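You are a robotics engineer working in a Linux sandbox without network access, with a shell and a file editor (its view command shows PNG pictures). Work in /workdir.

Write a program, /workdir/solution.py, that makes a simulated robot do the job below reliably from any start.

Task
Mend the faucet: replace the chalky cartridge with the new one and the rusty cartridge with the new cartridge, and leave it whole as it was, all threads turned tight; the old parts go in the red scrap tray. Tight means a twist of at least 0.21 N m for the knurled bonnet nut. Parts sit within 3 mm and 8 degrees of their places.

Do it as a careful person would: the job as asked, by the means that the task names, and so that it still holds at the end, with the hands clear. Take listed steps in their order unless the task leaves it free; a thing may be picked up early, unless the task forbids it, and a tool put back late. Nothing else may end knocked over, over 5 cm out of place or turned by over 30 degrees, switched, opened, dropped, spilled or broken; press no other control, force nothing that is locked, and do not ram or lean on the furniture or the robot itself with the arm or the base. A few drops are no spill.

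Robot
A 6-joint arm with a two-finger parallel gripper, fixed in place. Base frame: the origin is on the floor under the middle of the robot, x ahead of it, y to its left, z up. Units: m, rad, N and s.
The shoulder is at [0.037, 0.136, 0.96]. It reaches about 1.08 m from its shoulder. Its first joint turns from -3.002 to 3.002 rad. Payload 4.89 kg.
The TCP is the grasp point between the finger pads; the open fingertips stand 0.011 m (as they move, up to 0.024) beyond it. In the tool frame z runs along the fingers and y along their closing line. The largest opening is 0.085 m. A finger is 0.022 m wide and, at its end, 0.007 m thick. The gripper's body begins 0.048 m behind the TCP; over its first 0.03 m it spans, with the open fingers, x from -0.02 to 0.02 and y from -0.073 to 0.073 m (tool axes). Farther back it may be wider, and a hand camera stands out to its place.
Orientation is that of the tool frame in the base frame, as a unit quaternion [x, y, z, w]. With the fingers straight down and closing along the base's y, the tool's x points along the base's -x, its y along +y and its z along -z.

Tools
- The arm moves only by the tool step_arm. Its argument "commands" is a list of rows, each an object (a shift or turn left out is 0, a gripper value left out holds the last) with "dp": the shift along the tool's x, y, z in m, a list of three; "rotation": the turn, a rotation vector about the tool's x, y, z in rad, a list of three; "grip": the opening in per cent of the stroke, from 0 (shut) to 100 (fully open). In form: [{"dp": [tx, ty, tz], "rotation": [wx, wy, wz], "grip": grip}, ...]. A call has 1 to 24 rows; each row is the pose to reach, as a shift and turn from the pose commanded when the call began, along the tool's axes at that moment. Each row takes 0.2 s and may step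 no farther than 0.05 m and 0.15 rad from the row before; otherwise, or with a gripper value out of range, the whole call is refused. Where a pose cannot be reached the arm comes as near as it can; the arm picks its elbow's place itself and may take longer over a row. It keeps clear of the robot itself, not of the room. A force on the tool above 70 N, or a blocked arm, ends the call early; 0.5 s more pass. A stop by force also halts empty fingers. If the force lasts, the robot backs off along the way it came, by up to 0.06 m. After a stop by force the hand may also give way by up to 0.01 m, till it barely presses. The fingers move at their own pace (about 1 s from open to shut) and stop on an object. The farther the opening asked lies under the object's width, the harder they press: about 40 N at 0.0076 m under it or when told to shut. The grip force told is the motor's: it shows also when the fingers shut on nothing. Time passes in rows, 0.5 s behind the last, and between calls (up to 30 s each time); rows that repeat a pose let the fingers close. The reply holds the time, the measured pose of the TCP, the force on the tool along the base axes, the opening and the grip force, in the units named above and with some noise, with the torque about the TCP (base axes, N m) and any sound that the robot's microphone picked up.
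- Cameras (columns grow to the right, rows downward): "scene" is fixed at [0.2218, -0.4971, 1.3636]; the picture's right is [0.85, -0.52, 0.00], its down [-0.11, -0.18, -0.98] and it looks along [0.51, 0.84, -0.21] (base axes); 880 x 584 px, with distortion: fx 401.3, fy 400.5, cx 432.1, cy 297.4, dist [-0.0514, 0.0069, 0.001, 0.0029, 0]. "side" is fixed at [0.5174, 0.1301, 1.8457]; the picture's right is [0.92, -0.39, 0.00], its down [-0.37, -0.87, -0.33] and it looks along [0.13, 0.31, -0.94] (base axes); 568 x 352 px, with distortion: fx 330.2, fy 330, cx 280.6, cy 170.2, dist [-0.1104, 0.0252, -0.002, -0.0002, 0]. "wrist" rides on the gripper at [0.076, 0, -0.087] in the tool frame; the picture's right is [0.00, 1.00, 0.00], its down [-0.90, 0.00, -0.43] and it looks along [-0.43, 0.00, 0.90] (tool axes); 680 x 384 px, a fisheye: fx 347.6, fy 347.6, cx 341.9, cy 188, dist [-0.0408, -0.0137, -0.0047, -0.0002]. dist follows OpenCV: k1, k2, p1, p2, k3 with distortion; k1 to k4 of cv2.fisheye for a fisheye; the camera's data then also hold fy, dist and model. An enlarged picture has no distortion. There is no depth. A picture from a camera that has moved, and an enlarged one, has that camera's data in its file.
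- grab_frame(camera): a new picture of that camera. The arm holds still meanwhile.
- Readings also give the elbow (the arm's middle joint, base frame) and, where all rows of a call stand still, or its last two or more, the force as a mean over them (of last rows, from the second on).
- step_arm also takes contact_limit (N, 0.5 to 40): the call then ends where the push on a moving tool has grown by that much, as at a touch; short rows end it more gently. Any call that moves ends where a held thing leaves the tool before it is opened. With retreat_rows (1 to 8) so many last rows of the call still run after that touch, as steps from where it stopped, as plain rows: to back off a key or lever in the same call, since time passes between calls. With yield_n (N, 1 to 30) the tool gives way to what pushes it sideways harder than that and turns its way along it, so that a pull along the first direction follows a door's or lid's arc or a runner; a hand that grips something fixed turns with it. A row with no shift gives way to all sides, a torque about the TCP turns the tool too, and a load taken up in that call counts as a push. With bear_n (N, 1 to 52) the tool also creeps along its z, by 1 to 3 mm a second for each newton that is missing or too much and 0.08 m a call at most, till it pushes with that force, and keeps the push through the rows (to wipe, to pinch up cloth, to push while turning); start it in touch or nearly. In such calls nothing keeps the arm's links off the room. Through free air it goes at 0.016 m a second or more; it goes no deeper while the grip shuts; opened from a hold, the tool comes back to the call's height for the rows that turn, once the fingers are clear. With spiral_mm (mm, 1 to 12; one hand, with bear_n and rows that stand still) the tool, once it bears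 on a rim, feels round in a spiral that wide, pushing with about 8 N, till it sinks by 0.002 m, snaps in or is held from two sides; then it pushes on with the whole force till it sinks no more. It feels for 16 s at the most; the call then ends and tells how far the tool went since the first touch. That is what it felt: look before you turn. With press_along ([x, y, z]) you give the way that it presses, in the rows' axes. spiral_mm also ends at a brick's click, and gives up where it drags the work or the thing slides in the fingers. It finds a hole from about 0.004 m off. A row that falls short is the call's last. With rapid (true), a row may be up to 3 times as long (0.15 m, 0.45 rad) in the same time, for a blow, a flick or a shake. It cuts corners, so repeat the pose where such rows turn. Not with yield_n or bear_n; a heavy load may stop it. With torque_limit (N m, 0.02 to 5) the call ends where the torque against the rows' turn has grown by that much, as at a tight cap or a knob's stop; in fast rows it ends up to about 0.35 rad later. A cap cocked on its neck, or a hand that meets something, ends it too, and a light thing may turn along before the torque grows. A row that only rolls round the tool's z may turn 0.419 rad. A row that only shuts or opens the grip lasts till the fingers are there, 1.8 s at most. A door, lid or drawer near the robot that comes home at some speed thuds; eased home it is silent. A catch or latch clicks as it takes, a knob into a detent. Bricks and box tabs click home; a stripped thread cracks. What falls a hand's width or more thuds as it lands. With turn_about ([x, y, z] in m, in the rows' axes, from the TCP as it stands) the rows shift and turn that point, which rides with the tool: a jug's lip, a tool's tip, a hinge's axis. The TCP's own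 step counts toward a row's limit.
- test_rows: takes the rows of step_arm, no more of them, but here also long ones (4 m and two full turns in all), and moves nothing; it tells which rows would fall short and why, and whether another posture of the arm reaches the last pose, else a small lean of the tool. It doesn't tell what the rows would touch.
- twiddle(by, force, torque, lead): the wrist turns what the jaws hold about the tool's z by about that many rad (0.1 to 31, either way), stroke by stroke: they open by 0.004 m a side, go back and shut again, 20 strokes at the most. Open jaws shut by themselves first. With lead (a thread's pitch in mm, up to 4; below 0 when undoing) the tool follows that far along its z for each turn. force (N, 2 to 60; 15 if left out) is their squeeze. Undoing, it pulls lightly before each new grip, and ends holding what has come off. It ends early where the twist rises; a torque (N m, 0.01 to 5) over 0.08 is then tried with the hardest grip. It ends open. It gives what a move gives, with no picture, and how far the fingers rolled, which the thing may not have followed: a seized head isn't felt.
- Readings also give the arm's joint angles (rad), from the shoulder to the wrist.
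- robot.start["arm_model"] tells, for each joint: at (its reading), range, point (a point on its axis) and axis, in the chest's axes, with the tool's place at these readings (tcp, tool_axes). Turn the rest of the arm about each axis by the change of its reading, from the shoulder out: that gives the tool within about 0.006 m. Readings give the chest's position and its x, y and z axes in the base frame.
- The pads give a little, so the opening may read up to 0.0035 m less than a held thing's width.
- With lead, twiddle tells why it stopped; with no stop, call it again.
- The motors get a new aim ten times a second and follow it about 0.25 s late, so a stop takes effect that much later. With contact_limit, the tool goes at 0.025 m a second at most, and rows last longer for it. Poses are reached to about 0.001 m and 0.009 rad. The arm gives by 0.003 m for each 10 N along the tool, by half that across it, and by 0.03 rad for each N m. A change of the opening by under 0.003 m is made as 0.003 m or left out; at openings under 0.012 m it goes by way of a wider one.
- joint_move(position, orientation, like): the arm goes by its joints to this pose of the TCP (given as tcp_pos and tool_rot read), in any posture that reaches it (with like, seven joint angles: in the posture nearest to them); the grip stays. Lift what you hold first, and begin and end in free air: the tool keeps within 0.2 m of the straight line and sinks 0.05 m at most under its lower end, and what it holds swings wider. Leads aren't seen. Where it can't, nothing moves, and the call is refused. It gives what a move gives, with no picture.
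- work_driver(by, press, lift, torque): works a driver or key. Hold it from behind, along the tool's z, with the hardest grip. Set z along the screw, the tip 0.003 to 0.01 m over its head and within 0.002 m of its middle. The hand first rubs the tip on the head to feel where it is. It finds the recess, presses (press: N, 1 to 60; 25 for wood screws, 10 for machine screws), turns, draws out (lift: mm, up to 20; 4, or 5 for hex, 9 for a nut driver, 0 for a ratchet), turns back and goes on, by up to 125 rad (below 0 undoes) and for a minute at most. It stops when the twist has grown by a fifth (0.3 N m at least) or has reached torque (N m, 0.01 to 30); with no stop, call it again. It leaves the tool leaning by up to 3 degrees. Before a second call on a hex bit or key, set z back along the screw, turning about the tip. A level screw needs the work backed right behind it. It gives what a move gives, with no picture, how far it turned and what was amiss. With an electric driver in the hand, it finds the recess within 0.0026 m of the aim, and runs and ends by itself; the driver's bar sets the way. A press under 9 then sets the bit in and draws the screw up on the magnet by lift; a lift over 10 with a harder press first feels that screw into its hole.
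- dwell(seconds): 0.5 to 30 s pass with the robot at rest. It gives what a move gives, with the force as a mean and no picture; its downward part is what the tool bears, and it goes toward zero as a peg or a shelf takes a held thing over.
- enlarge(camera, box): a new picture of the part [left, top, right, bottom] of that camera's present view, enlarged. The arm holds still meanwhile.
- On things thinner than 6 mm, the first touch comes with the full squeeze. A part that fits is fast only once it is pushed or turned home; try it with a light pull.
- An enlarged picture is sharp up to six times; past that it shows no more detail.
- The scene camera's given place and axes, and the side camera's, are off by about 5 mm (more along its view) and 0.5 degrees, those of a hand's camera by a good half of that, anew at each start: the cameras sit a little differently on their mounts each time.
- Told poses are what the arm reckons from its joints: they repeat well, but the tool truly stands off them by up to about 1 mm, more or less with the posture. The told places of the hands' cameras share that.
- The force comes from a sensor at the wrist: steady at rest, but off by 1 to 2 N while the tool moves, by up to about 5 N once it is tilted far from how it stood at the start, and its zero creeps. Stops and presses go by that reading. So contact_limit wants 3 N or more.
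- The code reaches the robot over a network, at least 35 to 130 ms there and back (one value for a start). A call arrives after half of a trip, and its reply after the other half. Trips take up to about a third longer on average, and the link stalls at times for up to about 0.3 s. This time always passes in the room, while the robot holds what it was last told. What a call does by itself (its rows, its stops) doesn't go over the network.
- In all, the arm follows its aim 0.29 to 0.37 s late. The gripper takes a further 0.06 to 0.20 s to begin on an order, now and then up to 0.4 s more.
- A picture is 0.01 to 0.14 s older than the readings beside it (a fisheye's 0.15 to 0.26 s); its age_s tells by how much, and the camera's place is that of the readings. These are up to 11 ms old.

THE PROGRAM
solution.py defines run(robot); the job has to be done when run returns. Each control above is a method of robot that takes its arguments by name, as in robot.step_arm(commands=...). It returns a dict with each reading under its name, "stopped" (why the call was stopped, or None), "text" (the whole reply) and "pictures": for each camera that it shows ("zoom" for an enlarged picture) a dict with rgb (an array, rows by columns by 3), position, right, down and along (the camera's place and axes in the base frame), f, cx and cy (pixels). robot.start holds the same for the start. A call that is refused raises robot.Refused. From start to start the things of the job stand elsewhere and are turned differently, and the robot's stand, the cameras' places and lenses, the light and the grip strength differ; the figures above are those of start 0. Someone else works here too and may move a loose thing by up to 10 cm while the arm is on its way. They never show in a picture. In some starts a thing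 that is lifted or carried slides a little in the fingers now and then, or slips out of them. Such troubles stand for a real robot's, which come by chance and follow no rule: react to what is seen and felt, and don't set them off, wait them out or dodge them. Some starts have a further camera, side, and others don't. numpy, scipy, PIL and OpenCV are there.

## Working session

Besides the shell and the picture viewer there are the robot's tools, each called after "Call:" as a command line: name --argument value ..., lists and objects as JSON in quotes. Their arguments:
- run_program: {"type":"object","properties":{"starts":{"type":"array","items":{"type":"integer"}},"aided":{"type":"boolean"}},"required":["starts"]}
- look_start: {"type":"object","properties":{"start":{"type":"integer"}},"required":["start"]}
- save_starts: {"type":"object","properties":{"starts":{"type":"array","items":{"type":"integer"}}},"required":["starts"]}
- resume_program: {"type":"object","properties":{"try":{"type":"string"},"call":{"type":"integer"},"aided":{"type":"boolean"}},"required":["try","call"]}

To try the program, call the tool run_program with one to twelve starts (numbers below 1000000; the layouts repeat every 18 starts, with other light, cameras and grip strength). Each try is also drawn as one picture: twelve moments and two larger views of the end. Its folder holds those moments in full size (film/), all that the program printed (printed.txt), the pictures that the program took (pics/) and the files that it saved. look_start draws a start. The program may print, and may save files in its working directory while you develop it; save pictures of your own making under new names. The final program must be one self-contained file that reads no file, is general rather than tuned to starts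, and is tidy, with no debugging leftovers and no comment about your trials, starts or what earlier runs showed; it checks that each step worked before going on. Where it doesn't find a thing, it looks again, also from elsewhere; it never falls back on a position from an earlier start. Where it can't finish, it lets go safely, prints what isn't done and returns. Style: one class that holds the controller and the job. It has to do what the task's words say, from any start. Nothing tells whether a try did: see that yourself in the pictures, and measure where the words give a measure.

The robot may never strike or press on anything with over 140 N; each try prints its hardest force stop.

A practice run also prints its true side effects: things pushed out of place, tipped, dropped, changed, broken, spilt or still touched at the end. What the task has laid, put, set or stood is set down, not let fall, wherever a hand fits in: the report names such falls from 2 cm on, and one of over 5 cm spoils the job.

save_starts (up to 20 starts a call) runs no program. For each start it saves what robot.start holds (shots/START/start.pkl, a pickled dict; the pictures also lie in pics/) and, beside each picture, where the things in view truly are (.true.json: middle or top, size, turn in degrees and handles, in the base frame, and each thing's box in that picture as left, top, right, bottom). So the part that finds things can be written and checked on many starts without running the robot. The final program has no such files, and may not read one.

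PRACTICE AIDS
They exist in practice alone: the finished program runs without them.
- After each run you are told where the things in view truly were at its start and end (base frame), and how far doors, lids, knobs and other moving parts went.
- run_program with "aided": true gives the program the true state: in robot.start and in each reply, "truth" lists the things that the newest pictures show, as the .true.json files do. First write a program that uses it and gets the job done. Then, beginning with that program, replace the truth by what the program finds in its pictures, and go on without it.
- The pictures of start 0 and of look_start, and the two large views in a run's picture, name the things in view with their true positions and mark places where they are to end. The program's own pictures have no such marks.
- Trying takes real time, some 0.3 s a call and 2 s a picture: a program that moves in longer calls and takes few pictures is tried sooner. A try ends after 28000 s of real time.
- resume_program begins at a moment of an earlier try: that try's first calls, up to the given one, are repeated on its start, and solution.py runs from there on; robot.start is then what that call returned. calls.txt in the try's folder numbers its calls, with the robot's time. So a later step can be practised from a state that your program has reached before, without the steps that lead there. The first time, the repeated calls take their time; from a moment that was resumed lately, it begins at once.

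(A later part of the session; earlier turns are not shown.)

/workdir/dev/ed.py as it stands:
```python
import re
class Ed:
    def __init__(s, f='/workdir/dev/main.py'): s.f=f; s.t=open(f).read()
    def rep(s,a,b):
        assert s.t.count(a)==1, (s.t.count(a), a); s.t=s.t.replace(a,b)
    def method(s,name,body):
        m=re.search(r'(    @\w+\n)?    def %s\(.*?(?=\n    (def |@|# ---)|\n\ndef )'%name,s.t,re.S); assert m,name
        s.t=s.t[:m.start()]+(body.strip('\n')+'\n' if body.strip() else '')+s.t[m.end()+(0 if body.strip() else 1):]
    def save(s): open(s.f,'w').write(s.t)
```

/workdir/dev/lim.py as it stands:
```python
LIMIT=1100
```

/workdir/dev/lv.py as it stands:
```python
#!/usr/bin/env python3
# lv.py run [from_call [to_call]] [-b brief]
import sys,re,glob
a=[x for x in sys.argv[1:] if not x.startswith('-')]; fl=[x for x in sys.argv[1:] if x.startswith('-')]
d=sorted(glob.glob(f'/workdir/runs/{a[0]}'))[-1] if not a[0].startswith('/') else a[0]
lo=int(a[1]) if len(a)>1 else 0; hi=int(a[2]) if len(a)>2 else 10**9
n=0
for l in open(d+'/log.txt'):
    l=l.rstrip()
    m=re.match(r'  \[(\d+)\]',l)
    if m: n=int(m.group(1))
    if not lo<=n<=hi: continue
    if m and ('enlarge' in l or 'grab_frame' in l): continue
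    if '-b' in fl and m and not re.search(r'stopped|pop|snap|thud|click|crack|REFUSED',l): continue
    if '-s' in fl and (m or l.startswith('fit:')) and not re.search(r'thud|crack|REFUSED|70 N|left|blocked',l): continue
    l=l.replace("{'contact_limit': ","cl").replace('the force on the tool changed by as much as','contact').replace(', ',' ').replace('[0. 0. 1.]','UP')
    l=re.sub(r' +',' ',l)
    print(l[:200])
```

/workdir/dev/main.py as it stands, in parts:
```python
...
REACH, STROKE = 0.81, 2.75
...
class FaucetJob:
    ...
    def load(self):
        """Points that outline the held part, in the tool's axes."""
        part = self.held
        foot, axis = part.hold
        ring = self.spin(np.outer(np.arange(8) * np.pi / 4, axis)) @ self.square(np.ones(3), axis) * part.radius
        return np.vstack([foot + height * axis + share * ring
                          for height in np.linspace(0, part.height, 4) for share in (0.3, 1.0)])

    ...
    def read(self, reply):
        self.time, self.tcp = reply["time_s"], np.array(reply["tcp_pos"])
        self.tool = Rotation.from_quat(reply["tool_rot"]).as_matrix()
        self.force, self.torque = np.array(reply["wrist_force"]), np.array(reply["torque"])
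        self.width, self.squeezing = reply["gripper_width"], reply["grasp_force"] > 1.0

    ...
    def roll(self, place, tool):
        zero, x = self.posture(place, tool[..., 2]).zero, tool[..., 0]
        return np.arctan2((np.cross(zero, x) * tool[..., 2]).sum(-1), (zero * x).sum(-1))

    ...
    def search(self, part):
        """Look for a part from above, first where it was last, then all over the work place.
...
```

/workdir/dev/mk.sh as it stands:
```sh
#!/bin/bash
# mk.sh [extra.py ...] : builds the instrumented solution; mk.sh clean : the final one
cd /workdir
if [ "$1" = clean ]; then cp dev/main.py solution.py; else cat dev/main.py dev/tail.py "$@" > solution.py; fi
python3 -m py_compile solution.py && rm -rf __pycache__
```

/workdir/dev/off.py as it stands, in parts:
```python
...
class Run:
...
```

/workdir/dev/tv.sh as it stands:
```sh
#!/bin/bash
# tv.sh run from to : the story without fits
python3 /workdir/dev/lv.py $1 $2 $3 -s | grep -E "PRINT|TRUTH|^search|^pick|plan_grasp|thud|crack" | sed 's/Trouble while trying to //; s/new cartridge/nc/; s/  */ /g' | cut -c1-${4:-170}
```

```bash
cd /workdir/dev && ./tv.sh 030_start504 290 380 200 | head -40; python3 lv.py 030_start504 312 326 | cut -c1-190 | tail -40
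```

```text
plan_grasp: hot nut [0.6104 0.4488 0.8708] z[-0.0001 -0. -1. ] y[-0.4387 0.8986 0. ] w0.033 useful True cost 0.60
plan_grasp: hot nut [0.6098 0.4485 0.8708] z[-0.0001 -0. -1. ] y[-0.4387 0.8986 0. ] w0.033 useful True cost 0.60
plan_grasp: hot handle [0.6391 0.605 0.8177] z[-0.0001 -0.0001 -1. ] y[-0.6563 0.7545 0. ] w0.0435 useful True cost 0.00
TRUTH hot handle [0.62 0.697 0.782] yaw 10.0 tilt 89
search hot handle [0.6391 0.605 0.7599] UP
plan_grasp: hot handle [0.6185 0.7108 0.7907] z[-0.2175 0.4273 -0.8776] y[-0.9687 -0.205 0.1402] w0.043 useful True cost 0.73
plan_grasp: hot handle [0.6186 0.7108 0.7907] z[-0.2164 0.4278 -0.8776] y[-0.9692 -0.2026 0.1402] w0.043 useful True cost 0.73
plan_grasp: hot handle [0.6186 0.7108 0.7907] z[-0.2164 0.4278 -0.8776] y[-0.9692 -0.2026 0.1402] w0.043 useful True cost 0.73
pick hot handle [0.6126 0.733 0.7819] [ 0.2051 -0.9787 0.0034]
PRINT put on the hot handle: the fingers met something
plan_grasp: hot handle [0.6199 0.6982 0.789 ] z[ 0.0007 -0.0033 -1. ] y[-0.2051 0.9787 -0.0034] w0.0711 useful False cost 1.91
plan_grasp: hot handle [0.6204 0.6974 0.789 ] z[ 0.0007 -0.0033 -1. ] y[-0.2071 0.9783 -0.0034] w0.0711 useful False cost 1.91
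plan_grasp: hot handle [0.6204 0.6974 0.789 ] z[ 0.0007 -0.0033 -1. ] y[-0.2071 0.9783 -0.0034] w0.0711 useful False cost 1.91
pick hot handle [0.6131 0.7321 0.7819] [ 0.2071 -0.9783 0.0034]
plan_grasp: hot handle [0.5886 0.7451 0.7901] z[-0.0993 0.469 -0.8776] y[-0.9783 -0.2071 -0. ] w0.043 useful True cost 0.66
plan_grasp: hot handle [0.5887 0.7456 0.7901] z[-0.0993 0.469 -0.8776] y[-0.9783 -0.2071 -0. ] w0.043 useful True cost 0.66
plan_grasp: hot handle [0.5969 0.7153 0.7908] z[-0.2217 0.4251 -0.8776] y[-0.9663 -0.2167 0.1391] w0.0435 useful True cost 0.53
plan_grasp: hot handle [0.5948 0.7159 0.7908] z[-0.1019 0.4685 -0.8776] y[-0.9772 -0.2125 -0. ] w0.0435 useful True cost 0.46
plan_grasp: hot handle [0.5948 0.7159 0.7908] z[-0.1019 0.4685 -0.8776] y[-0.9772 -0.2125 -0. ] w0.0435 useful True cost 0.46
pick hot handle [0.5829 0.7707 0.7828] [ 0.2125 -0.9771 -0.0126]
plan_grasp: hot handle [0.6151 0.629 0.8177] z[-0.0001 -0.0001 -1. ] y[-0.6563 0.7545 0. ] w0.0435 useful True cost 0.00
TRUTH hot handle [0.616 0.629 0.838] yaw -18.0 tilt 1
plan_grasp: hot handle [0.6153 0.629 0.8177] z[-0.0001 -0.0001 -1. ] y[-0.6563 0.7545 0. ] w0.0435 useful True cost 0.00
plan_grasp: hot handle [0.6162 0.6287 0.8177] z[-0.0001 -0.0001 -1. ] y[-0.6563 0.7545 0. ] w0.0435 useful True cost 0.00
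plan_grasp: hot handle [0.6162 0.6287 0.8177] z[-0.0001 -0.0001 -1. ] y[-0.8292 0.5589 0. ] w0.0435 useful True cost 0.01
pick hot handle [0.6162 0.6287 0.7599] UP
TRUTH hot handle [0.61 0.449 0.939] yaw -63.0 tilt 0
plan_grasp: hot handle [0.6104 0.4488 0.8824] z[-0.0001 -0.0001 -1. ] y[-0.8292 0.5589 0. ] w0.0435 useful True cost 0.31
fit: [317] hot handle q0.64 m295 [0.6229 0.6843 0.7823] [-0.2081 0.9781 -0.0002] err[-4.5 22.1 0.3]
fit: [317] hot handle q0.99 m179 [0.6126 0.7327 0.7827] [ 0.2078 -0.9782 0.0016] err[-0. 1. 0.7]
fit: [317] hot handle q0.94 m223 [0.6129 0.7318 0.7832] [ 0.2078 -0.9782 0.0016] err[0.2 0. 1.3]
fit: [317] hot handle q0.95 m234 [0.6116 0.7339 0.7843] [ 0.2078 -0.9782 0.0016] err[-1. 2.1 2.4]
fit: [317] hot handle q0.99 m179 [0.6126 0.7327 0.7827] [ 0.2078 -0.9782 0.0016] err[-0. 1. 0.7]
fit: [317] hot handle q0.94 m223 [0.6129 0.7318 0.7832] [ 0.2078 -0.9782 0.0016] err[0.2 0. 1.3]
fit: [317] hot handle q0.95 m234 [0.6116 0.7339 0.7843] [ 0.2078 -0.9782 0.0016] err[-1. 2.1 2.4]
fit: [317] hot handle q0.99 m179 [0.6126 0.7327 0.7827] [ 0.2078 -0.9782 0.0016] err[-0. 1. 0.7]
fit: [317] hot handle q0.94 m223 [0.6129 0.7318 0.7832] [ 0.2078 -0.9782 0.0016] err[0.2 0. 1.3]
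fit: [317] hot handle q0.95 m234 [0.6116 0.7339 0.7843] [ 0.2078 -0.9782 0.0016] err[-1. 2.1 2.4]
fit: [317] hot handle q0.74 m153 [0.6228 0.6846 0.7828] [-0.2081 0.9781 -0.0003] err[-4.6 22.3 0.8]
fit: [317] hot handle q0.99 m179 [0.623 0.6841 0.7826] [-0.2081 0.9781 -0.0003] err[-4.4 21.8 0.6]
fit: [317] hot handle q1.00 m185 [0.6222 0.6868 0.7821] [-0.2081 0.9781 -0.0003] err[-5.2 24.5 0.1]
fit: [317] hot handle q0.99 m178 [0.6126 0.7327 0.7826] [ 0.2075 -0.9782 0.0034] err[0. 1. 0.7]
fit: [317] hot handle q0.95 m224 [0.6129 0.7318 0.7831] [ 0.2075 -0.9782 0.0034] err[0.2 0. 1.2]
fit: [317] hot handle q0.96 m235 [0.6116 0.7339 0.7841] [ 0.2075 -0.9782 0.0034] err[-1. 2.2 2.3]
fit: [317] hot handle q0.74 m153 [0.6228 0.6846 0.7828] [-0.2081 0.9781 -0.0002] err[-4.6 22.3 0.8]
fit: [317] hot handle q0.99 m179 [0.623 0.6841 0.7826] [-0.2081 0.9781 -0.0002] err[-4.4 21.8 0.6]
fit: [317] hot handle q1.00 m185 [0.6222 0.6868 0.7821] [-0.2081 0.9781 -0.0002] err[-5.2 24.5 0.1]
plan_grasp: hot handle [0.6185 0.7108 0.7907] z[-0.2175 0.4273 -0.8776] y[-0.9687 -0.205 0.1402] w0.043 useful True cost 0.73
 [318] t605 2r g100 p[0.622 0.6856 0.8734] q6 -1.077 F[-0.2 0.8 0.2] Tz-0.01 w0.0851
 [319] t607 7r p[0.6314 0.6846 0.8432] q6 -1.134 F[0.5 2.0 0.3] Tz0.09 w0.0851
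fit: [320] hot handle q0.85 m182 [0.6126 0.733 0.7819] [ 0.2051 -0.9787 0.0034] err[-0.1 1.3 0. ]
fit: [320] hot handle q0.98 m224 [0.6128 0.7325 0.7829] [ 0.205 -0.9787 -0.0139] err[0.1 0.7 0.4]
fit: [320] hot handle q0.98 m224 [0.6128 0.7325 0.7829] [ 0.205 -0.9787 -0.0139] err[0.1 0.7 0.4]
fit: [320] hot handle q0.97 m167 [0.6228 0.6845 0.7821] [-0.2055 0.9786 0.0104] err[-4.5 22.2 0.5]
plan_grasp: hot handle [0.6186 0.7108 0.7907] z[-0.2164 0.4278 -0.8776] y[-0.9692 -0.2026 0.1402] w0.043 useful True cost 0.73
plan_grasp: hot handle [0.6186 0.7108 0.7907] z[-0.2164 0.4278 -0.8776] y[-0.9692 -0.2026 0.1402] w0.043 useful True cost 0.73
fetch hot handle [0.6126 0.733 0.7819] [ 0.2051 -0.9787 0.0034]
pick hot handle [0.6126 0.733 0.7819] [ 0.2051 -0.9787 0.0034]
 [321] t612 2r g69 p[0.6314 0.6847 0.8432] q6 -1.134 F[0.8 2.0 0.5] Tz0.11 w0.0592
 [322] t614 5r p[0.6247 0.6985 0.8171] q6 -1.115 F[0.3 1.7 0.6] Tz0.08 w0.0592
 [323] t616 6r cl6} p[0.6221 0.7055 0.8021] q6 -1.105 F[-0.2 2.1 0.5] Tz0.06 w0.0592 stopped in row 6: contact was asked; the commanded pose now lies on the ro
PRINT Trouble while trying to put on the hot handle: the fingers met something
 [324] t617 4r p[0.6323 0.6838 0.8464] q6 -1.136 F[0.1 2.2 0.0] Tz0.04 w0.0592
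fit_handle == hot valve call 324
locate hot handle [0.6126 0.733 0.7819] [ 0.2051 -0.9787 0.0034]
plan_grasp: hot handle [0.6199 0.6982 0.789 ] z[ 0.0007 -0.0033 -1. ] y[-0.2051 0.9787 -0.0034] w0.0711 useful False cost 1.91
 [325] t622 2r g100 p[0.6322 0.6838 0.8463] q6 -1.136 F[0.4 1.9 -0.3] Tz0.05 w0.0851
 [326] t626 16r p[0.62 0.698 0.8485] q6 0.543 F[0.1 0.2 0.2] Tz-0.01 w0.0851
```

```bash
cd /workdir/dev && cat > e14.py <<'EOF'
from ed import Ed
e=Ed()
e.rep('''skew=np.abs((across * z).sum(-1)), stretch=stretch)''','''skew=(across * z).sum(-1), stretch=stretch)''')
e.method('reaches','''
    def reaches(self, place, tool):
        """Whether the arm takes a pose with ease, the hand leaning neither too far out nor toward the forearm."""
        posture = self.posture(place, tool[..., 2])
        return ((posture.stretch < REACH) & (-0.68 < posture.skew) & (posture.skew < 0.88)
                & (np.abs(self.roll(place, tool)) < STROKE))
''')
e.save()
EOF
python3 e14.py; cat > t9.py <<'EOF'
from off import *
r=Run('030_start606'); j=r.job; j.read(r.log[261][2]); print(j.posture(j.tcp,j.tool[:,2]).skew, j.reaches(j.tcp,j.tool))
EOF
python3 t9.py; echo "LIMIT=1800" > lim.py; cp main.py main_v8.py; ./mk.sh dev/lim.py
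```

```text
-0.8578606224380433 False
```

Call:
run_program --starts '[700,701,702,703,704,705,706,707,708,709,710,711]' --aided true

```text
start 700: the program ran to its end; ended at 1299 s after 656 calls; force stops 0; side effects: none; picture: runs/032_start700/film.png
truly, at the start (base frame, m): demonstration faucet middle [0.331, 0.534, 0.849], turned -58.0 degrees; new cartridge middle [0.124, 0.873, 0.772], turned 160.0 degrees; new cartridge middle [0.117, 0.719, 0.804], turned 159.0 degrees; hot handle middle [0.277, 0.62, 0.86], turned -58.0 degrees; cold handle middle [0.384, 0.447, 0.86], turned -58.0 degrees; scrap top [0.563, 0.32, 0.764], turned -47.0 degrees; red scrap tray middle [0.563, 0.32, 0.772], turned -47.0 degrees
truly, at the end (base frame, m): demonstration faucet middle [0.33, 0.534, 0.849], turned -58.0 degrees; new cartridge middle [0.383, 0.447, 0.856], turned -6.0 degrees; new cartridge middle [0.277, 0.621, 0.856], turned 145.0 degrees; hot handle middle [0.277, 0.62, 0.86], turned -58.0 degrees; cold handle middle [0.384, 0.447, 0.86], turned -58.0 degrees; chalky cartridge middle [0.534, 0.334, 0.796], turned -89.0 degrees; rusty cartridge middle [0.565, 0.282, 0.796], turned -88.0 degrees; scrap top [0.563, 0.32, 0.764], turned -47.0 degrees; red scrap tray middle [0.563, 0.32, 0.772], turned -47.0 degrees; grey tailpiece middle [0.813, 0.332, 0.82], turned 135.0 degrees; grey union nut middle [0.813, 0.332, 0.801], turned -45.0 degrees; grey pipe union middle [0.813, 0.332, 0.782], turned -45.0 degrees; blue parts tray middle [0.629, 0.523, 0.77], turned -43.0 degrees; spare tailpiece o-ring middle [0.873, 0.258, 0.791], turned -45.0 degrees; spare tailpiece middle [0.873, 0.258, 0.776], turned -45.0 degrees
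truly, parts that move: desk sign back leaf turns from -20 (shut) to 0 (open) degrees: 0 at the start, 0 to 0 on the way, 0 at the end
[656] The faucet is mended.

start 701: the program ran to its end; ended at 1343 s after 656 calls; force stops 0; side effects: none; picture: runs/032_start701/film.png
truly, at the start (base frame, m): demonstration faucet middle [0.438, 0.61, 0.849], turned -45.0 degrees; new cartridge middle [0.284, 0.861, 0.772], turned 93.0 degrees; new cartridge middle [0.19, 0.79, 0.804], turned 62.0 degrees; hot handle middle [0.366, 0.682, 0.86], turned -45.0 degrees; cold handle middle [0.51, 0.537, 0.86], turned -45.0 degrees; scrap top [0.639, 0.403, 0.764], turned -39.0 degrees
truly, at the end (base frame, m): demonstration faucet middle [0.438, 0.609, 0.849], turned -45.0 degrees; new cartridge middle [0.51, 0.537, 0.856], turned -40.0 degrees; new cartridge middle [0.366, 0.682, 0.856], turned 77.0 degrees; hot handle middle [0.366, 0.682, 0.86], turned -43.0 degrees; cold handle middle [0.51, 0.537, 0.86], turned -44.0 degrees; chalky cartridge middle [0.614, 0.41, 0.796], turned -75.0 degrees; rusty cartridge middle [0.659, 0.366, 0.796], turned -59.0 degrees; scrap top [0.639, 0.403, 0.764], turned -39.0 degrees
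truly, parts that move: desk sign back leaf turns from -20 (shut) to 0 (open) degrees: 0 at the start, 0 to 0 on the way, 0 at the end; kit box left back ear turns from 90 (shut) to 0 (open) degrees: -0 at the start, -0 to -0 on the way, -0 at the end; kit box left lid wing turns from 90 (shut) to 0 (open) degrees: 0 at the start, 0 to 0 on the way, 0 at the end; kit box left side turns from 90 (shut) to 0 (open) degrees: -0 at the start, -0 to -0 on the way, -0 at the end; kit box left front ear turns from 90 (shut) to 0 (open) degrees: -0 at the start, -0 to -0 on the way, -0 at the end
[656] The faucet is mended.

start 702: the program ran to its end; ended at 1283 s after 638 calls; force stops 0; side effects: none; picture: runs/032_start702/film.png
truly, at the start (base frame, m): demonstration faucet middle [0.655, 0.356, 0.849], turned -64.0 degrees; new cartridge middle [0.394, 0.588, 0.804], turned 143.0 degrees; new cartridge middle [0.437, 0.688, 0.772], turned 40.0 degrees; hot handle middle [0.611, 0.448, 0.86], turned -64.0 degrees; cold handle middle [0.7, 0.264, 0.86], turned -64.0 degrees; scrap top [0.902, 0.146, 0.764], turned -73.0 degrees; plywood cartridge holder middle [0.469, 0.561, 0.772], turned -47.0 degrees
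truly, at the end (base frame, m): demonstration faucet middle [0.655, 0.356, 0.849], turned -64.0 degrees; new cartridge middle [0.611, 0.448, 0.856], turned 113.0 degrees; new cartridge middle [0.699, 0.264, 0.856], turned 40.0 degrees; hot handle middle [0.61, 0.448, 0.86], turned -63.0 degrees; cold handle middle [0.699, 0.264, 0.86], turned -64.0 degrees; chalky cartridge middle [0.891, 0.156, 0.796], turned -94.0 degrees; rusty cartridge middle [0.89, 0.096, 0.796], turned -79.0 degrees; scrap top [0.902, 0.146, 0.764], turned -73.0 degrees; red scrap tray middle [0.902, 0.146, 0.772], turned -73.0 degrees; grey tailpiece middle [1.131, 0.156, 0.82], turned 135.0 degrees; grey union nut middle [1.131, 0.156, 0.801], turned -45.0 degrees; grey pipe union middle [1.131, 0.156, 0.782], turned -45.0 degrees; blue parts tray middle [0.948, 0.346, 0.77], turned -43.0 degrees
truly, parts that move: desk sign back leaf turns from -20 (shut) to 0 (open) degrees: 0 at the start, 0 to 0 on the way, 0 at the end; kit box left lid wing turns from 90 (shut) to 0 (open) degrees: 0 at the start, 0 to 0 on the way, 0 at the end; kit box left back ear turns from 90 (shut) to 0 (open) degrees: -0 at the start, -0 to -0 on the way, -0 at the end; kit box left side turns from 90 (shut) to 0 (open) degrees: -0 at the start, -0 to -0 on the way, -0 at the end; kit box lid turns from 90 (shut) to 0 (open) degrees: -0 at the start, -0 to -0 on the way, -0 at the end; kit box left front ear turns from 90 (shut) to 0 (open) degrees: -0 at the start, -0 to -0 on the way, -0 at the end; kit box lid flap turns from 90 (shut) to 0 (open) degrees: -0 at the start, -0 to -0 on the way, -0 at the end
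[638] The faucet is mended.

start 703: the program ran to its end; ended at 2790 s after 1705 calls; force stops 0; side effects: fc new hot on the floor; picture: runs/032_start703/film.png
truly, at the start (base frame, m): demonstration faucet middle [0.645, 0.348, 0.849], turned -47.0 degrees; new cartridge middle [0.394, 0.665, 0.772], turned 48.0 degrees; new cartridge middle [0.449, 0.571, 0.804], turned -147.0 degrees; hot handle middle [0.575, 0.422, 0.86], turned -47.0 degrees; cold handle middle [0.715, 0.274, 0.86], turned -47.0 degrees; scrap top [0.865, 0.172, 0.764], turned -52.0 degrees
truly, at the end (base frame, m): demonstration faucet middle [0.645, 0.348, 0.849], turned -46.0 degrees; new cartridge middle [0.18, 0.85, 0.012], turned 71.0 degrees; new cartridge middle [0.575, 0.422, 0.856], turned -177.0 degrees; hot handle middle [0.575, 0.422, 0.86], turned -47.0 degrees; knurled bonnet nut middle [0.774, 0.292, 0.828], turned -114.0 degrees; cold handle middle [0.686, 0.516, 0.795], turned -31.0 degrees; chalky cartridge middle [0.845, 0.184, 0.796], turned -77.0 degrees; rusty cartridge middle [0.877, 0.133, 0.796], turned -61.0 degrees; scrap top [0.865, 0.172, 0.764], turned -52.0 degrees; outlet tailpiece middle [0.752, 0.579, 0.791], turned -159.0 degrees; outlet union nut middle [0.746, 0.596, 0.791], turned 21.0 degrees; clear check valve middle [0.724, 0.653, 0.791], turned 21.0 degrees; inlet union nut middle [0.702, 0.71, 0.791], turned -159.0 degrees; inlet tailpiece middle [0.695, 0.727, 0.791], turned 21.0 degrees; plywood cartridge holder middle [0.492, 0.585, 0.772], turned -41.0 degrees; red desk sign middle [0.972, 0.578, 0.807], turned -61.0 degrees
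truly, parts that move: desk sign back leaf turns from -20 (shut) to 0 (open) degrees: 0 at the start, 0 to 0 on the way, 0 at the end; kit box left lid wing turns from 90 (shut) to 0 (open) degrees: 0 at the start, 0 to 0 on the way, 0 at the end
[468] fit the new cold cartridge: the new cartridge slipped out
[575] fit the new cold cartridge: cannot find the new cartridge
[1705] Not done: fit the new cold cartridge; put on and tighten the cold nut; put on the cold handle; make sure that the chalky cartridge is in the tray; make sure that the rusty cartridge is in the tray

start 704: the program ran to its end; ended at 1279 s after 641 calls; force stops 0; side effects: none; picture: runs/032_start704/film.png
truly, at the start (base frame, m): demonstration faucet middle [0.334, 0.672, 0.849], turned -42.0 degrees; new cartridge middle [0.055, 0.888, 0.772], turned -21.0 degrees; new cartridge middle [0.153, 0.913, 0.804], turned 80.0 degrees; hot handle middle [0.258, 0.741, 0.86], turned -42.0 degrees; cold handle middle [0.409, 0.604, 0.86], turned -42.0 degrees; scrap top [0.529, 0.464, 0.764], turned -48.0 degrees; red scrap tray middle [0.529, 0.464, 0.772], turned -48.0 degrees
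truly, at the end (base frame, m): demonstration faucet middle [0.334, 0.672, 0.849], turned -42.0 degrees; new cartridge middle [0.409, 0.604, 0.856], turned -55.0 degrees; new cartridge middle [0.258, 0.741, 0.856], turned 50.0 degrees; hot handle middle [0.258, 0.741, 0.86], turned -42.0 degrees; cold handle middle [0.409, 0.603, 0.86], turned -43.0 degrees; chalky cartridge middle [0.522, 0.457, 0.796], turned -72.0 degrees; rusty cartridge middle [0.482, 0.473, 0.796], turned -57.0 degrees; scrap top [0.529, 0.464, 0.764], turned -48.0 degrees; red scrap tray middle [0.529, 0.464, 0.772], turned -48.0 degrees; blue parts tray middle [0.629, 0.665, 0.77], turned -43.0 degrees; grey tailpiece middle [0.813, 0.474, 0.82], turned 135.0 degrees; grey union nut middle [0.813, 0.474, 0.801], turned -45.0 degrees; grey pipe union middle [0.813, 0.474, 0.782], turned -45.0 degrees
truly, parts that move: desk sign back leaf turns from -20 (shut) to 0 (open) degrees: 0 at the start, 0 to 0 on the way, 0 at the end
[641] The faucet is mended.

start 705: the program ran to its end; ended at 1245 s after 634 calls; force stops 0; side effects: none; picture: runs/032_start705/film.png
truly, at the start (base frame, m): demonstration faucet middle [0.274, 0.626, 0.849], turned -45.0 degrees; new cartridge middle [0.114, 0.771, 0.804], turned -63.0 degrees; new cartridge middle [0.035, 0.78, 0.804], turned -169.0 degrees; hot handle middle [0.202, 0.698, 0.86], turned -45.0 degrees; cold handle middle [0.347, 0.555, 0.86], turned -45.0 degrees; scrap top [0.495, 0.398, 0.764], turned -50.0 degrees; red scrap tray middle [0.495, 0.398, 0.772], turned -50.0 degrees
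truly, at the end (base frame, m): demonstration faucet middle [0.275, 0.626, 0.849], turned -45.0 degrees; new cartridge middle [0.203, 0.698, 0.856], turned -64.0 degrees; new cartridge middle [0.348, 0.554, 0.856], turned 161.0 degrees; hot handle middle [0.203, 0.698, 0.86], turned -45.0 degrees; cold handle middle [0.348, 0.554, 0.86], turned -45.0 degrees; chalky cartridge middle [0.499, 0.375, 0.796], turned -89.0 degrees; rusty cartridge middle [0.454, 0.411, 0.796], turned -74.0 degrees; scrap top [0.495, 0.398, 0.764], turned -50.0 degrees
truly, parts that move: desk sign back leaf turns from -20 (shut) to 0 (open) degrees: 0 at the start, 0 to 0 on the way, 0 at the end
[634] The faucet is mended.

start 706: the program ran to its end; ended at 1288 s after 638 calls; force stops 0; side effects: none; picture: runs/032_start706/film.png
truly, at the start (base frame, m): demonstration faucet middle [0.293, 0.613, 0.849], turned -46.0 degrees; new cartridge middle [0.039, 0.841, 0.804], turned -18.0 degrees; new cartridge middle [0.03, 0.764, 0.772], turned -55.0 degrees; hot handle middle [0.222, 0.687, 0.86], turned -46.0 degrees; cold handle middle [0.363, 0.54, 0.86], turned -46.0 degrees; scrap top [0.456, 0.385, 0.764], turned -25.0 degrees; red scrap tray middle [0.456, 0.385, 0.772], turned -25.0 degrees; grey tailpiece middle [0.742, 0.403, 0.82], turned 135.0 degrees; grey union nut middle [0.742, 0.403, 0.801], turned -45.0 degrees; grey pipe union middle [0.742, 0.403, 0.782], turned -45.0 degrees; spare tailpiece o-ring middle [0.803, 0.329, 0.791], turned -45.0 degrees; spare tailpiece middle [0.803, 0.329, 0.776], turned -45.0 degrees; blue parts tray middle [0.559, 0.594, 0.77], turned -43.0 degrees; spare union nut middle [0.859, 0.279, 0.774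], turned -45.0 degrees; white ball valve handle middle [0.863, 0.467, 0.819], turned to 0.0 degrees (shut 90.0, open 0.0)
truly, at the end (base frame, m): demonstration faucet middle [0.293, 0.613, 0.849], turned -46.0 degrees; new cartridge middle [0.223, 0.688, 0.856], turned -17.0 degrees; new cartridge middle [0.363, 0.539, 0.856], turned -86.0 degrees; hot handle middle [0.223, 0.687, 0.86], turned -46.0 degrees; cold handle middle [0.363, 0.539, 0.86], turned -46.0 degrees; chalky cartridge middle [0.425, 0.382, 0.796], turned -76.0 degrees; rusty cartridge middle [0.481, 0.353, 0.796], turned -61.0 degrees; scrap top [0.456, 0.385, 0.764], turned -25.0 degrees; red scrap tray middle [0.456, 0.385, 0.772], turned -25.0 degrees; grey tailpiece middle [0.742, 0.403, 0.82], turned 135.0 degrees; grey union nut middle [0.742, 0.403, 0.801], turned -45.0 degrees; grey pipe union middle [0.742, 0.403, 0.782], turned -45.0 degrees; blue parts tray middle [0.559, 0.594, 0.77], turned -43.0 degrees; spare tailpiece o-ring middle [0.803, 0.329, 0.791], turned -45.0 degrees; spare tailpiece middle [0.803, 0.329, 0.776], turned -45.0 degrees
truly, parts that move: white ball valve handle turns from 90 (shut) to 0 (open) degrees: 0 at the start, 0 to 0 on the way, 0 at the end; desk sign back leaf turns from -20 (shut) to 0 (open) degrees: 0 at the start, 0 to 0 on the way, 0 at the end
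[638] The faucet is mended.

start 707: the program ran to its end; ended at 1417 s after 672 calls; force stops 0; side effects: none; picture: runs/032_start707/film.png
truly, at the start (base frame, m): demonstration faucet middle [0.663, 0.342, 0.849], turned -27.0 degrees; new cartridge middle [0.575, 0.544, 0.772], turned 126.0 degrees; new cartridge middle [0.483, 0.681, 0.772], turned 25.0 degrees; hot handle middle [0.572, 0.388, 0.86], turned -27.0 degrees; cold handle middle [0.754, 0.296, 0.86], turned -27.0 degrees; scrap top [0.856, 0.121, 0.764], turned -39.0 degrees
truly, at the end (base frame, m): demonstration faucet middle [0.663, 0.341, 0.849], turned -27.0 degrees; new cartridge middle [0.754, 0.295, 0.856], turned 72.0 degrees; new cartridge middle [0.572, 0.387, 0.856], turned -4.0 degrees; hot handle middle [0.572, 0.387, 0.86], turned -26.0 degrees; cold handle middle [0.754, 0.295, 0.86], turned -28.0 degrees; chalky cartridge middle [0.831, 0.121, 0.796], turned -57.0 degrees; rusty cartridge middle [0.883, 0.082, 0.796], turned -42.0 degrees; scrap top [0.856, 0.121, 0.764], turned -39.0 degrees
truly, parts that move: desk sign back leaf turns from -20 (shut) to 0 (open) degrees: 0 at the start, 0 to 0 on the way, 0 at the end; kit box left back ear turns from 90 (shut) to 0 (open) degrees: -0 at the start, -0 to -0 on the way, -0 at the end; kit box left side turns from 90 (shut) to 0 (open) degrees: -0 at the start, -0 to -0 on the way, -0 at the end; kit box left front ear turns from 90 (shut) to 0 (open) degrees: -0 at the start, -0 to -0 on the way, -0 at the end
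[672] The faucet is mended.

start 708: the program ran to its end; ended at 1384 s after 674 calls; force stops 0; side effects: none; picture: runs/032_start708/film.png
truly, at the start (base frame, m): demonstration faucet middle [0.349, 0.678, 0.849], turned -43.0 degrees; new cartridge middle [0.206, 0.949, 0.772], turned -33.0 degrees; new cartridge middle [0.176, 0.809, 0.804], turned -114.0 degrees; hot handle middle [0.274, 0.747, 0.86], turned -43.0 degrees; cold handle middle [0.424, 0.609, 0.86], turned -43.0 degrees; scrap top [0.547, 0.438, 0.764], turned -57.0 degrees; plywood cartridge holder middle [0.155, 0.867, 0.772], turned -49.0 degrees
truly, at the end (base frame, m): demonstration faucet middle [0.349, 0.678, 0.849], turned -43.0 degrees; new cartridge middle [0.424, 0.608, 0.856], turned 94.0 degrees; new cartridge middle [0.274, 0.747, 0.856], turned -114.0 degrees; hot handle middle [0.274, 0.747, 0.86], turned -41.0 degrees; cold handle middle [0.424, 0.609, 0.86], turned -42.0 degrees; chalky cartridge middle [0.553, 0.406, 0.796], turned -72.0 degrees; rusty cartridge middle [0.525, 0.45, 0.796], turned -57.0 degrees; scrap top [0.548, 0.438, 0.764], turned -57.0 degrees; red scrap tray middle [0.548, 0.438, 0.772], turned -57.0 degrees; grey tailpiece middle [0.812, 0.474, 0.82], turned 135.0 degrees; blue parts tray middle [0.629, 0.665, 0.77], turned -43.0 degrees; grey union nut middle [0.812, 0.474, 0.801], turned -45.0 degrees; grey pipe union middle [0.812, 0.474, 0.782], turned -45.0 degrees
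truly, parts that move: desk sign back leaf turns from -20 (shut) to 0 (open) degrees: 0 at the start, 0 to 0 on the way, 0 at the end
[422] take off the cold nut: the cold nut slipped out
[674] The faucet is mended.

start 709: the program ran to its end; ended at 1353 s after 678 calls; force stops 0; side effects: none; picture: runs/032_start709/film.png
truly, at the start (base frame, m): demonstration faucet middle [0.335, 0.614, 0.849], turned -46.0 degrees; new cartridge middle [0.106, 0.93, 0.772], turned 13.0 degrees; new cartridge middle [0.101, 0.756, 0.772], turned 134.0 degrees; hot handle middle [0.265, 0.688, 0.86], turned -46.0 degrees; cold handle middle [0.405, 0.54, 0.86], turned -46.0 degrees; scrap top [0.538, 0.377, 0.764], turned -29.0 degrees; red scrap tray middle [0.538, 0.377, 0.772], turned -29.0 degrees
truly, at the end (base frame, m): demonstration faucet middle [0.335, 0.615, 0.849], turned -46.0 degrees; new cartridge middle [0.264, 0.689, 0.856], turned 1.0 degrees; new cartridge middle [0.405, 0.541, 0.856], turned 106.0 degrees; hot handle middle [0.264, 0.688, 0.86], turned -44.0 degrees; cold handle middle [0.405, 0.541, 0.86], turned -46.0 degrees; chalky cartridge middle [0.511, 0.379, 0.796], turned -76.0 degrees; rusty cartridge middle [0.567, 0.343, 0.796], turned -76.0 degrees; scrap top [0.538, 0.377, 0.764], turned -29.0 degrees
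truly, parts that move: desk sign back leaf turns from -20 (shut) to 0 (open) degrees: 0 at the start, 0 to 0 on the way, 0 at the end; kit box lid flap turns from 90 (shut) to 0 (open) degrees: -0 at the start, -0 to -0 on the way, -0 at the end
[678] The faucet is mended.

start 710: the program ran to its end; ended at 1273 s after 640 calls; force stops 0; side effects: none; picture: runs/032_start710/film.png
truly, at the start (base frame, m): demonstration faucet middle [0.657, 0.375, 0.849], turned -47.0 degrees; new cartridge middle [0.469, 0.575, 0.804], turned 20.0 degrees; new cartridge middle [0.399, 0.505, 0.772], turned 157.0 degrees; hot handle middle [0.587, 0.449, 0.86], turned -47.0 degrees; cold handle middle [0.727, 0.3, 0.86], turned -47.0 degrees; scrap top [0.897, 0.143, 0.764], turned -73.0 degrees; plywood cartridge holder middle [0.474, 0.559, 0.772], turned -45.0 degrees
truly, at the end (base frame, m): demonstration faucet middle [0.657, 0.375, 0.849], turned -47.0 degrees; new cartridge middle [0.587, 0.45, 0.856], turned -25.0 degrees; new cartridge middle [0.726, 0.301, 0.856], turned -145.0 degrees; hot handle middle [0.587, 0.449, 0.86], turned -47.0 degrees; cold handle middle [0.727, 0.301, 0.86], turned -48.0 degrees; chalky cartridge middle [0.882, 0.16, 0.796], turned -76.0 degrees; rusty cartridge middle [0.881, 0.103, 0.796], turned -62.0 degrees; scrap top [0.897, 0.143, 0.764], turned -73.0 degrees; red scrap tray middle [0.897, 0.143, 0.772], turned -73.0 degrees; grey tailpiece middle [1.131, 0.156, 0.82], turned 135.0 degrees; grey union nut middle [1.131, 0.156, 0.801], turned -45.0 degrees; blue parts tray middle [0.947, 0.347, 0.77], turned -43.0 degrees; grey pipe union middle [1.131, 0.156, 0.782], turned -45.0 degrees
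truly, parts that move: desk sign back leaf turns from -20 (shut) to 0 (open) degrees: 0 at the start, 0 to 0 on the way, 0 at the end
[640] The faucet is mended.

start 711: the program ran to its end; ended at 1337 s after 677 calls; force stops 0; side effects: none; picture: runs/032_start711/film.png
truly, at the start (base frame, m): demonstration faucet middle [0.339, 0.659, 0.849], turned -54.0 degrees; new cartridge middle [0.2, 0.877, 0.804], turned -27.0 degrees; new cartridge middle [0.065, 0.939, 0.772], turned -109.0 degrees; hot handle middle [0.278, 0.741, 0.86], turned -54.0 degrees; cold handle middle [0.4, 0.577, 0.86], turned -54.0 degrees; scrap top [0.541, 0.464, 0.764], turned -70.0 degrees; red scrap tray middle [0.541, 0.464, 0.772], turned -70.0 degrees
truly, at the end (base frame, m): demonstration faucet middle [0.339, 0.659, 0.849], turned -54.0 degrees; new cartridge middle [0.278, 0.741, 0.856], turned -12.0 degrees; new cartridge middle [0.399, 0.577, 0.856], turned -83.0 degrees; hot handle middle [0.278, 0.741, 0.86], turned -54.0 degrees; cold handle middle [0.399, 0.577, 0.86], turned -53.0 degrees; chalky cartridge middle [0.543, 0.43, 0.796], turned -83.0 degrees; rusty cartridge middle [0.523, 0.487, 0.796], turned -68.0 degrees; scrap top [0.541, 0.464, 0.764], turned -70.0 degrees
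truly, parts that move: kit box lid flap turns from 90 (shut) to 0 (open) degrees: -0 at the start, -0 to -0 on the way, -0 at the end; desk sign back leaf turns from -20 (shut) to 0 (open) degrees: 0 at the start, 0 to 0 on the way, 0 at the end; white ball valve handle turns from 90 (shut) to 0 (open) degrees: 0 at the start, 0 to 0 on the way, 0 at the end
[677] The faucet is mended.
```

```bash
cd /workdir/dev; python3 lv.py 032_start703 458 476 | grep -v "^fit:" | cut -c1-220 | tail -40
```

```text
centre cold valve moves [-0.0557 -0.0389]
locate new cartridge [0.4176 0.644 0.7702] [-0.7378 0.6699 0.0827]
plan_grasp: new cartridge [0.3741 0.6835 0.7871] z[ 0.5311 -0.4822 -0.6967] y[-0.6722 -0.7404 -0. ] w0.0137 useful True cost 0.36
 [459] t901 2r g100 p[0.7151 0.2609 0.9345] q6 -1.351 F[-0.8 0.5 1.4] Tz-0.05 w0.0853
 [460] t907 24r p[0.342 0.7121 0.8573] q6 -1.033 F[-0.5 1.0 2.7] Tz-0.06 w0.0853
 [461] t908 3r p[0.342 0.7123 0.829] q6 -1.035 F[-1.0 0.8 2.9] Tz-0.02 w0.0853
plan_grasp: new cartridge [0.374 0.684 0.7871] z[ 0.5305 -0.4829 -0.6967] y[-0.6732 -0.7395 -0. ] w0.0137 useful True cost 0.36
fetch new cartridge [0.4175 0.6445 0.7702] [-0.7369 0.6709 0.0827]
pick new cartridge [0.4175 0.6445 0.7702] [-0.7369 0.6709 0.0827]
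 [463] t911 2r g35 p[0.342 0.7123 0.8291] q6 -1.035 F[-1.2 0.7 3.0] Tz0.01 w0.0295
 [464] t912 5r p[0.3582 0.6984 0.8075] q6 -1.065 F[-1.0 0.6 2.7] Tz-0.01 w0.0295
 [465] t914 6r cl6} p[0.3742 0.6841 0.7869] q6 -1.096 F[-1.3 0.9 3.0] Tz-0.01 w0.0295
 [466] t916 2r g0 p[0.3742 0.6841 0.7869] q6 -1.096 F[-1.0 0.6 3.1] Tz-0.01 w0.0137
 [467] t918 4r cl40} p[0.3741 0.6843 0.7961] q6 -1.096 F[-0.7 0.9 1.9] Tz-0.07 w0.0137
plan_grasp: new cartridge [0.5097 0.7164 0.8191] z[-0.0001 -0.0001 -1. ] y[-0.6862 0.7274 0. ] w0.0137 useful True cost 0.00
plan_placing: [0.5097 0.7164 0.7607] UP z[-0.0298 0.6358 -0.7713] x[ 0.0361 -0.7704 -0.6365]
TRUTH new cartridge [0.178 0.85 0.022] yaw 53.0 tilt 91
TRUTH new cartridge [0.575 0.422 0.856] yaw -177.0 tilt 0
 [468] t921 20r p[0.3757 0.6847 0.8691] q6 -1.084 F[-0.6 1.1 2.2] Tz-0.07 w0.0 stopped in row 5: the held thing left the tool; the commanded pose is now the measured one thud
PRINT Trouble while trying to fit the new cold cartridge: the new cartridge slipped out
TRUTH new cartridge [0.18 0.85 0.012] yaw 71.0 tilt 85
 [469] t923 2r g8 p[0.3759 0.6848 0.8691] q6 -1.082 F[-0.7 1.0 2.0] Tz-0.07 w0.0079
 [470] t924 4r p[0.3493 0.7082 0.9044] q6 -1.031 F[-0.4 0.5 2.2] Tz-0.04 w0.0079
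fit_cartridge == cold valve call 470
locate new cartridge [0.4187 0.6449 0.7698] [-0.7297 0.6791 0.0797]
search new cartridge [0.4187 0.6449 0.7698] [-0.7297 0.6791 0.0797]
 [471] t929 19r p[0.3596 0.6329 1.0756] q6 -0.182 F[-0.2 0.5 0.5] Tz0.01 w0.0079
 [472] t931 2r g100 p[0.3595 0.6329 1.0756] q6 -0.182 F[-0.1 0.4 0.5] Tz0.0 w0.085
```

View /workdir/runs/032_start703/pics/000_wrist.png

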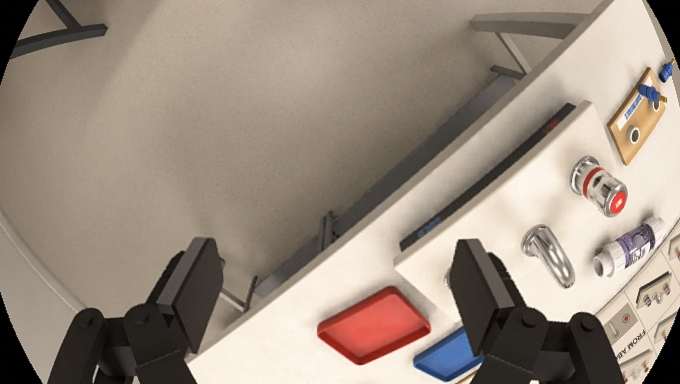

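```bash
cd /workdir/dev && cat > t10.py <<'EOF'
import glob,pickle,re,numpy as np,os
np.set_printoptions(precision=3,suppress=True)
rows=[]
for d in sorted(glob.glob('/workdir/runs/0[23]*_start*')):
    if not os.path.exists(d+'/log.txt') or d.split('/')[-1][:3] in('023','024','026','027','031'): continue
    L=open(d+'/log.txt').read().split('\n'); 
    try: st,log=pickle.load(open(d+'/replies.pkl','rb'))
    except Exception: continue
    n=0; fa=None
    for nm,kw,r in log:
        if isinstance(r,dict):
            f=[t for t in r.get('truth',[]) if t['name']=='demonstration faucet']
            if f: fa=f[0]; break
    if not fa: continue
    c=np.array(fa['centre']); y=np.radians(fa['yaw']); al=np.array([np.cos(y),np.sin(y),0]); bk=np.cross([0,0,1],al)
    inj=False
    for i,l in enumerate(L):
        m=re.match(r'  \[(\d+)\]',l)
        if m: n=int(m[1])
        if 'INJECTED' in l: inj=True
        m=re.search(r'PRINT.*: the (.*) slipped out',l)
        if m:
            p=np.array(log[n-1][2]['tcp_pos']); key=m[1].split()[-1] if 'nut' in m[1] else m[1]
            ends=[np.array(t['centre']) for k in range(n-1,min(n+25,len(log))) if isinstance(log[k][2],dict) for t in log[k][2].get('truth',[]) if key in t['name'] and 'union' not in t['name'] and 'centre' in t and 'goal' not in t['name']]
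            floor=any(e[2]<0.5 for e in ends) or any('cannot find' in x for x in L[i:i+4000][:3000] if x.startswith('PRINT') and m[1] in x)
            rows.append((d.split('/')[-1],n,'inj' if inj else 'REAL',m[1],round((p-c)@al,2),round((p-c)@bk,2),p[2],floor,log[n-1][2]['tool_rot'])); inj=False
from scipy.spatial.transform import Rotation as R
print(len(rows))
for r in rows:
    if r[2]=='REAL' or r[7] or (r[3]=='new cartridge' and r[4]<-0.2): print(*r[:8],'lean %.2f'%np.arccos(-R.from_quat(r[8]).as_matrix()[2,2]))
import collections; print(collections.Counter((r[3].split()[-1] if 'new' not in r[3] else 'new',r[7]) for r in rows))
EOF
python3 t10.py
```

```text
190
020_start110 618 REAL cold handle 0.06 0.12 0.9309 False lean 0.01
020_start110 673 REAL cold handle -0.13 -0.04 0.9565 False lean 0.01
021_start0 202 inj new cartridge -0.21 -0.05 0.8902 False lean 0.00
021_start2 336 REAL hot handle -0.02 0.13 0.8989 False lean 0.00
021_start3 576 inj new cartridge -0.22 -0.01 0.8897 True lean 0.00
021_start4 408 inj cold handle 0.08 0.03 0.9594 True lean 0.00
021_start5 711 REAL new cartridge -0.2 0.21 0.8494 False lean 1.03
022_start0 203 inj new cartridge -0.21 -0.05 0.891 False lean 0.00
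022_start0 298 REAL hot nut -0.13 -0.05 0.9202 False lean 0.00
022_start1 179 REAL new cartridge -0.26 0.01 0.8892 False lean 0.00
022_start1 222 REAL new cartridge -0.32 0.02 0.8625 False lean 0.44
022_start2 139 REAL hot nut -0.11 -0.05 0.9027 False lean 0.00
025_start1 692 REAL cold handle -0.3 0.23 0.8391 False lean 0.54
025_start1 769 REAL cold handle 0.01 0.11 0.9162 False lean 0.00
025_start1 811 REAL cold handle -0.02 0.13 0.9243 False lean 0.29
025_start16 667 inj new cartridge -0.34 0.11 0.846 False lean 0.75
025_start16 781 REAL cold nut -0.04 0.25 0.8663 False lean 0.45
025_start16 809 REAL cold nut -0.01 0.28 0.8615 False lean 0.77
025_start16 956 REAL cold handle 0.04 0.11 0.8958 False lean 0.00
025_start16 985 REAL cold handle -0.04 0.13 0.8641 False lean 0.45
025_start2 256 REAL hot nut -0.11 -0.03 0.9285 False lean 0.00
025_start3 577 inj new cartridge -0.22 -0.01 0.8896 False lean 0.00
025_start5 237 inj new cartridge -0.24 0.24 0.8653 False lean 0.00
025_start5 627 REAL new cartridge -0.22 0.2 0.8514 False lean 0.11
028_start1 214 inj hot nut -0.1 -0.0 0.9298 True lean 0.01
028_start400 293 REAL new cartridge -0.04 0.08 0.9138 False lean 0.01
028_start400 665 REAL cold nut 0.11 0.01 0.9292 False lean 0.00
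028_start403 208 inj new cartridge -0.22 -0.05 0.889 True lean 0.30
028_start416 202 inj new cartridge -0.29 0.06 0.8921 False lean 0.13
029_start500 464 REAL new cartridge -0.24 0.0 0.8909 False lean 0.00
029_start504 625 REAL cold handle 0.02 0.12 0.8958 True lean 0.00
029_start505 367 REAL cold handle 0.06 0.13 0.8651 False lean 0.00
029_start508 179 REAL new cartridge -0.31 -0.02 0.8899 False lean 0.01
029_start511 510 REAL new cartridge -0.18 0.13 0.8546 False lean 0.55
030_start602 200 inj new cartridge -0.26 0.0 0.891 False lean 0.00
030_start604 511 inj new cartridge -0.35 0.11 0.8665 True lean 0.13
032_start703 468 REAL new cartridge -0.43 0.03 0.8691 True lean 0.79
032_start708 422 REAL cold nut 0.1 -0.0 0.9135 False lean 0.00
Counter({('handle', False): 66, ('nut', False): 53, ('cartridge', False): 33, ('new', False): 31, ('new', True): 4, ('handle', True): 2, ('nut', True): 1})
```

```bash
cd /workdir/dev && cat replay.py | head -50; cat mv.py | head -30
```

```text
"""replay(run folder): runs dev/main.py offline on the recorded replies (valid as long as it makes the same calls)"""
import pickle, numpy as np, sys
from PIL import Image
class Refused(Exception): pass
class Fake:
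    Refused=Refused
    def __init__(s,d):
        s.d=d; s.start,s.log=pickle.load(open(d+'/replies.pkl','rb')); s.n=0
    def reply(s,n):
        r=dict(s.log[n-1][2])
        if r.get('pictures'): r['pictures']={k:dict(v,rgb=np.array(Image.open(f'{s.d}/pics/{n:03d}_{k}.png').convert('RGB'))) for k,v in r['pictures'].items()}
        return r
    def __getattr__(s,name):
        def call(**kw):
            s.n+=1
            if s.n>len(s.log) or s.log[s.n-1][0]!=name: print('diverged at',s.n,name); raise KeyboardInterrupt
            if isinstance(s.log[s.n-1][2],str): raise Refused(s.log[s.n-1][2])
            return s.reply(s.n)
        return call
import sys,pickle,glob,numpy as np
# mv.py runs... : when did things that should stay move, and calls with large forces
for d in sorted(sum([glob.glob('/workdir/runs/'+a) for a in sys.argv[1:]],[])):
    st,log=pickle.load(open(d+'/replies.pkl','rb')); last={}; out=[]
    for n,(nm,kw,r) in enumerate(log,1):
        if isinstance(r,str): continue
        for t in r.get('truth',[]):
            if 'centre' in t and any(k in t['name'] for k in ('demonstration','check valve','holder','blue parts','desk sign','scrap tray')) and 'leaf' not in t['name']:
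                c=np.array(t['centre']); o=last.get(t['name'])
                if o is not None and np.linalg.norm(c-o[1])>0.0015: out.append(f"{t['name'].split()[-1]}@{o[0]}-{n}:{np.linalg.norm(c-o[1])*1e3:.0f}mm")
                last[t['name']]=(n,c if o is None or np.linalg.norm(c-o[1])>0.0015 else o[1])
        if nm=='step_arm' and np.hypot(*r['wrist_force'][:2])>9: out.append(f"F{n}:{np.hypot(*r['wrist_force'][:2]):.0f}")
    print(d.split('/')[-1],' '.join(out))
```

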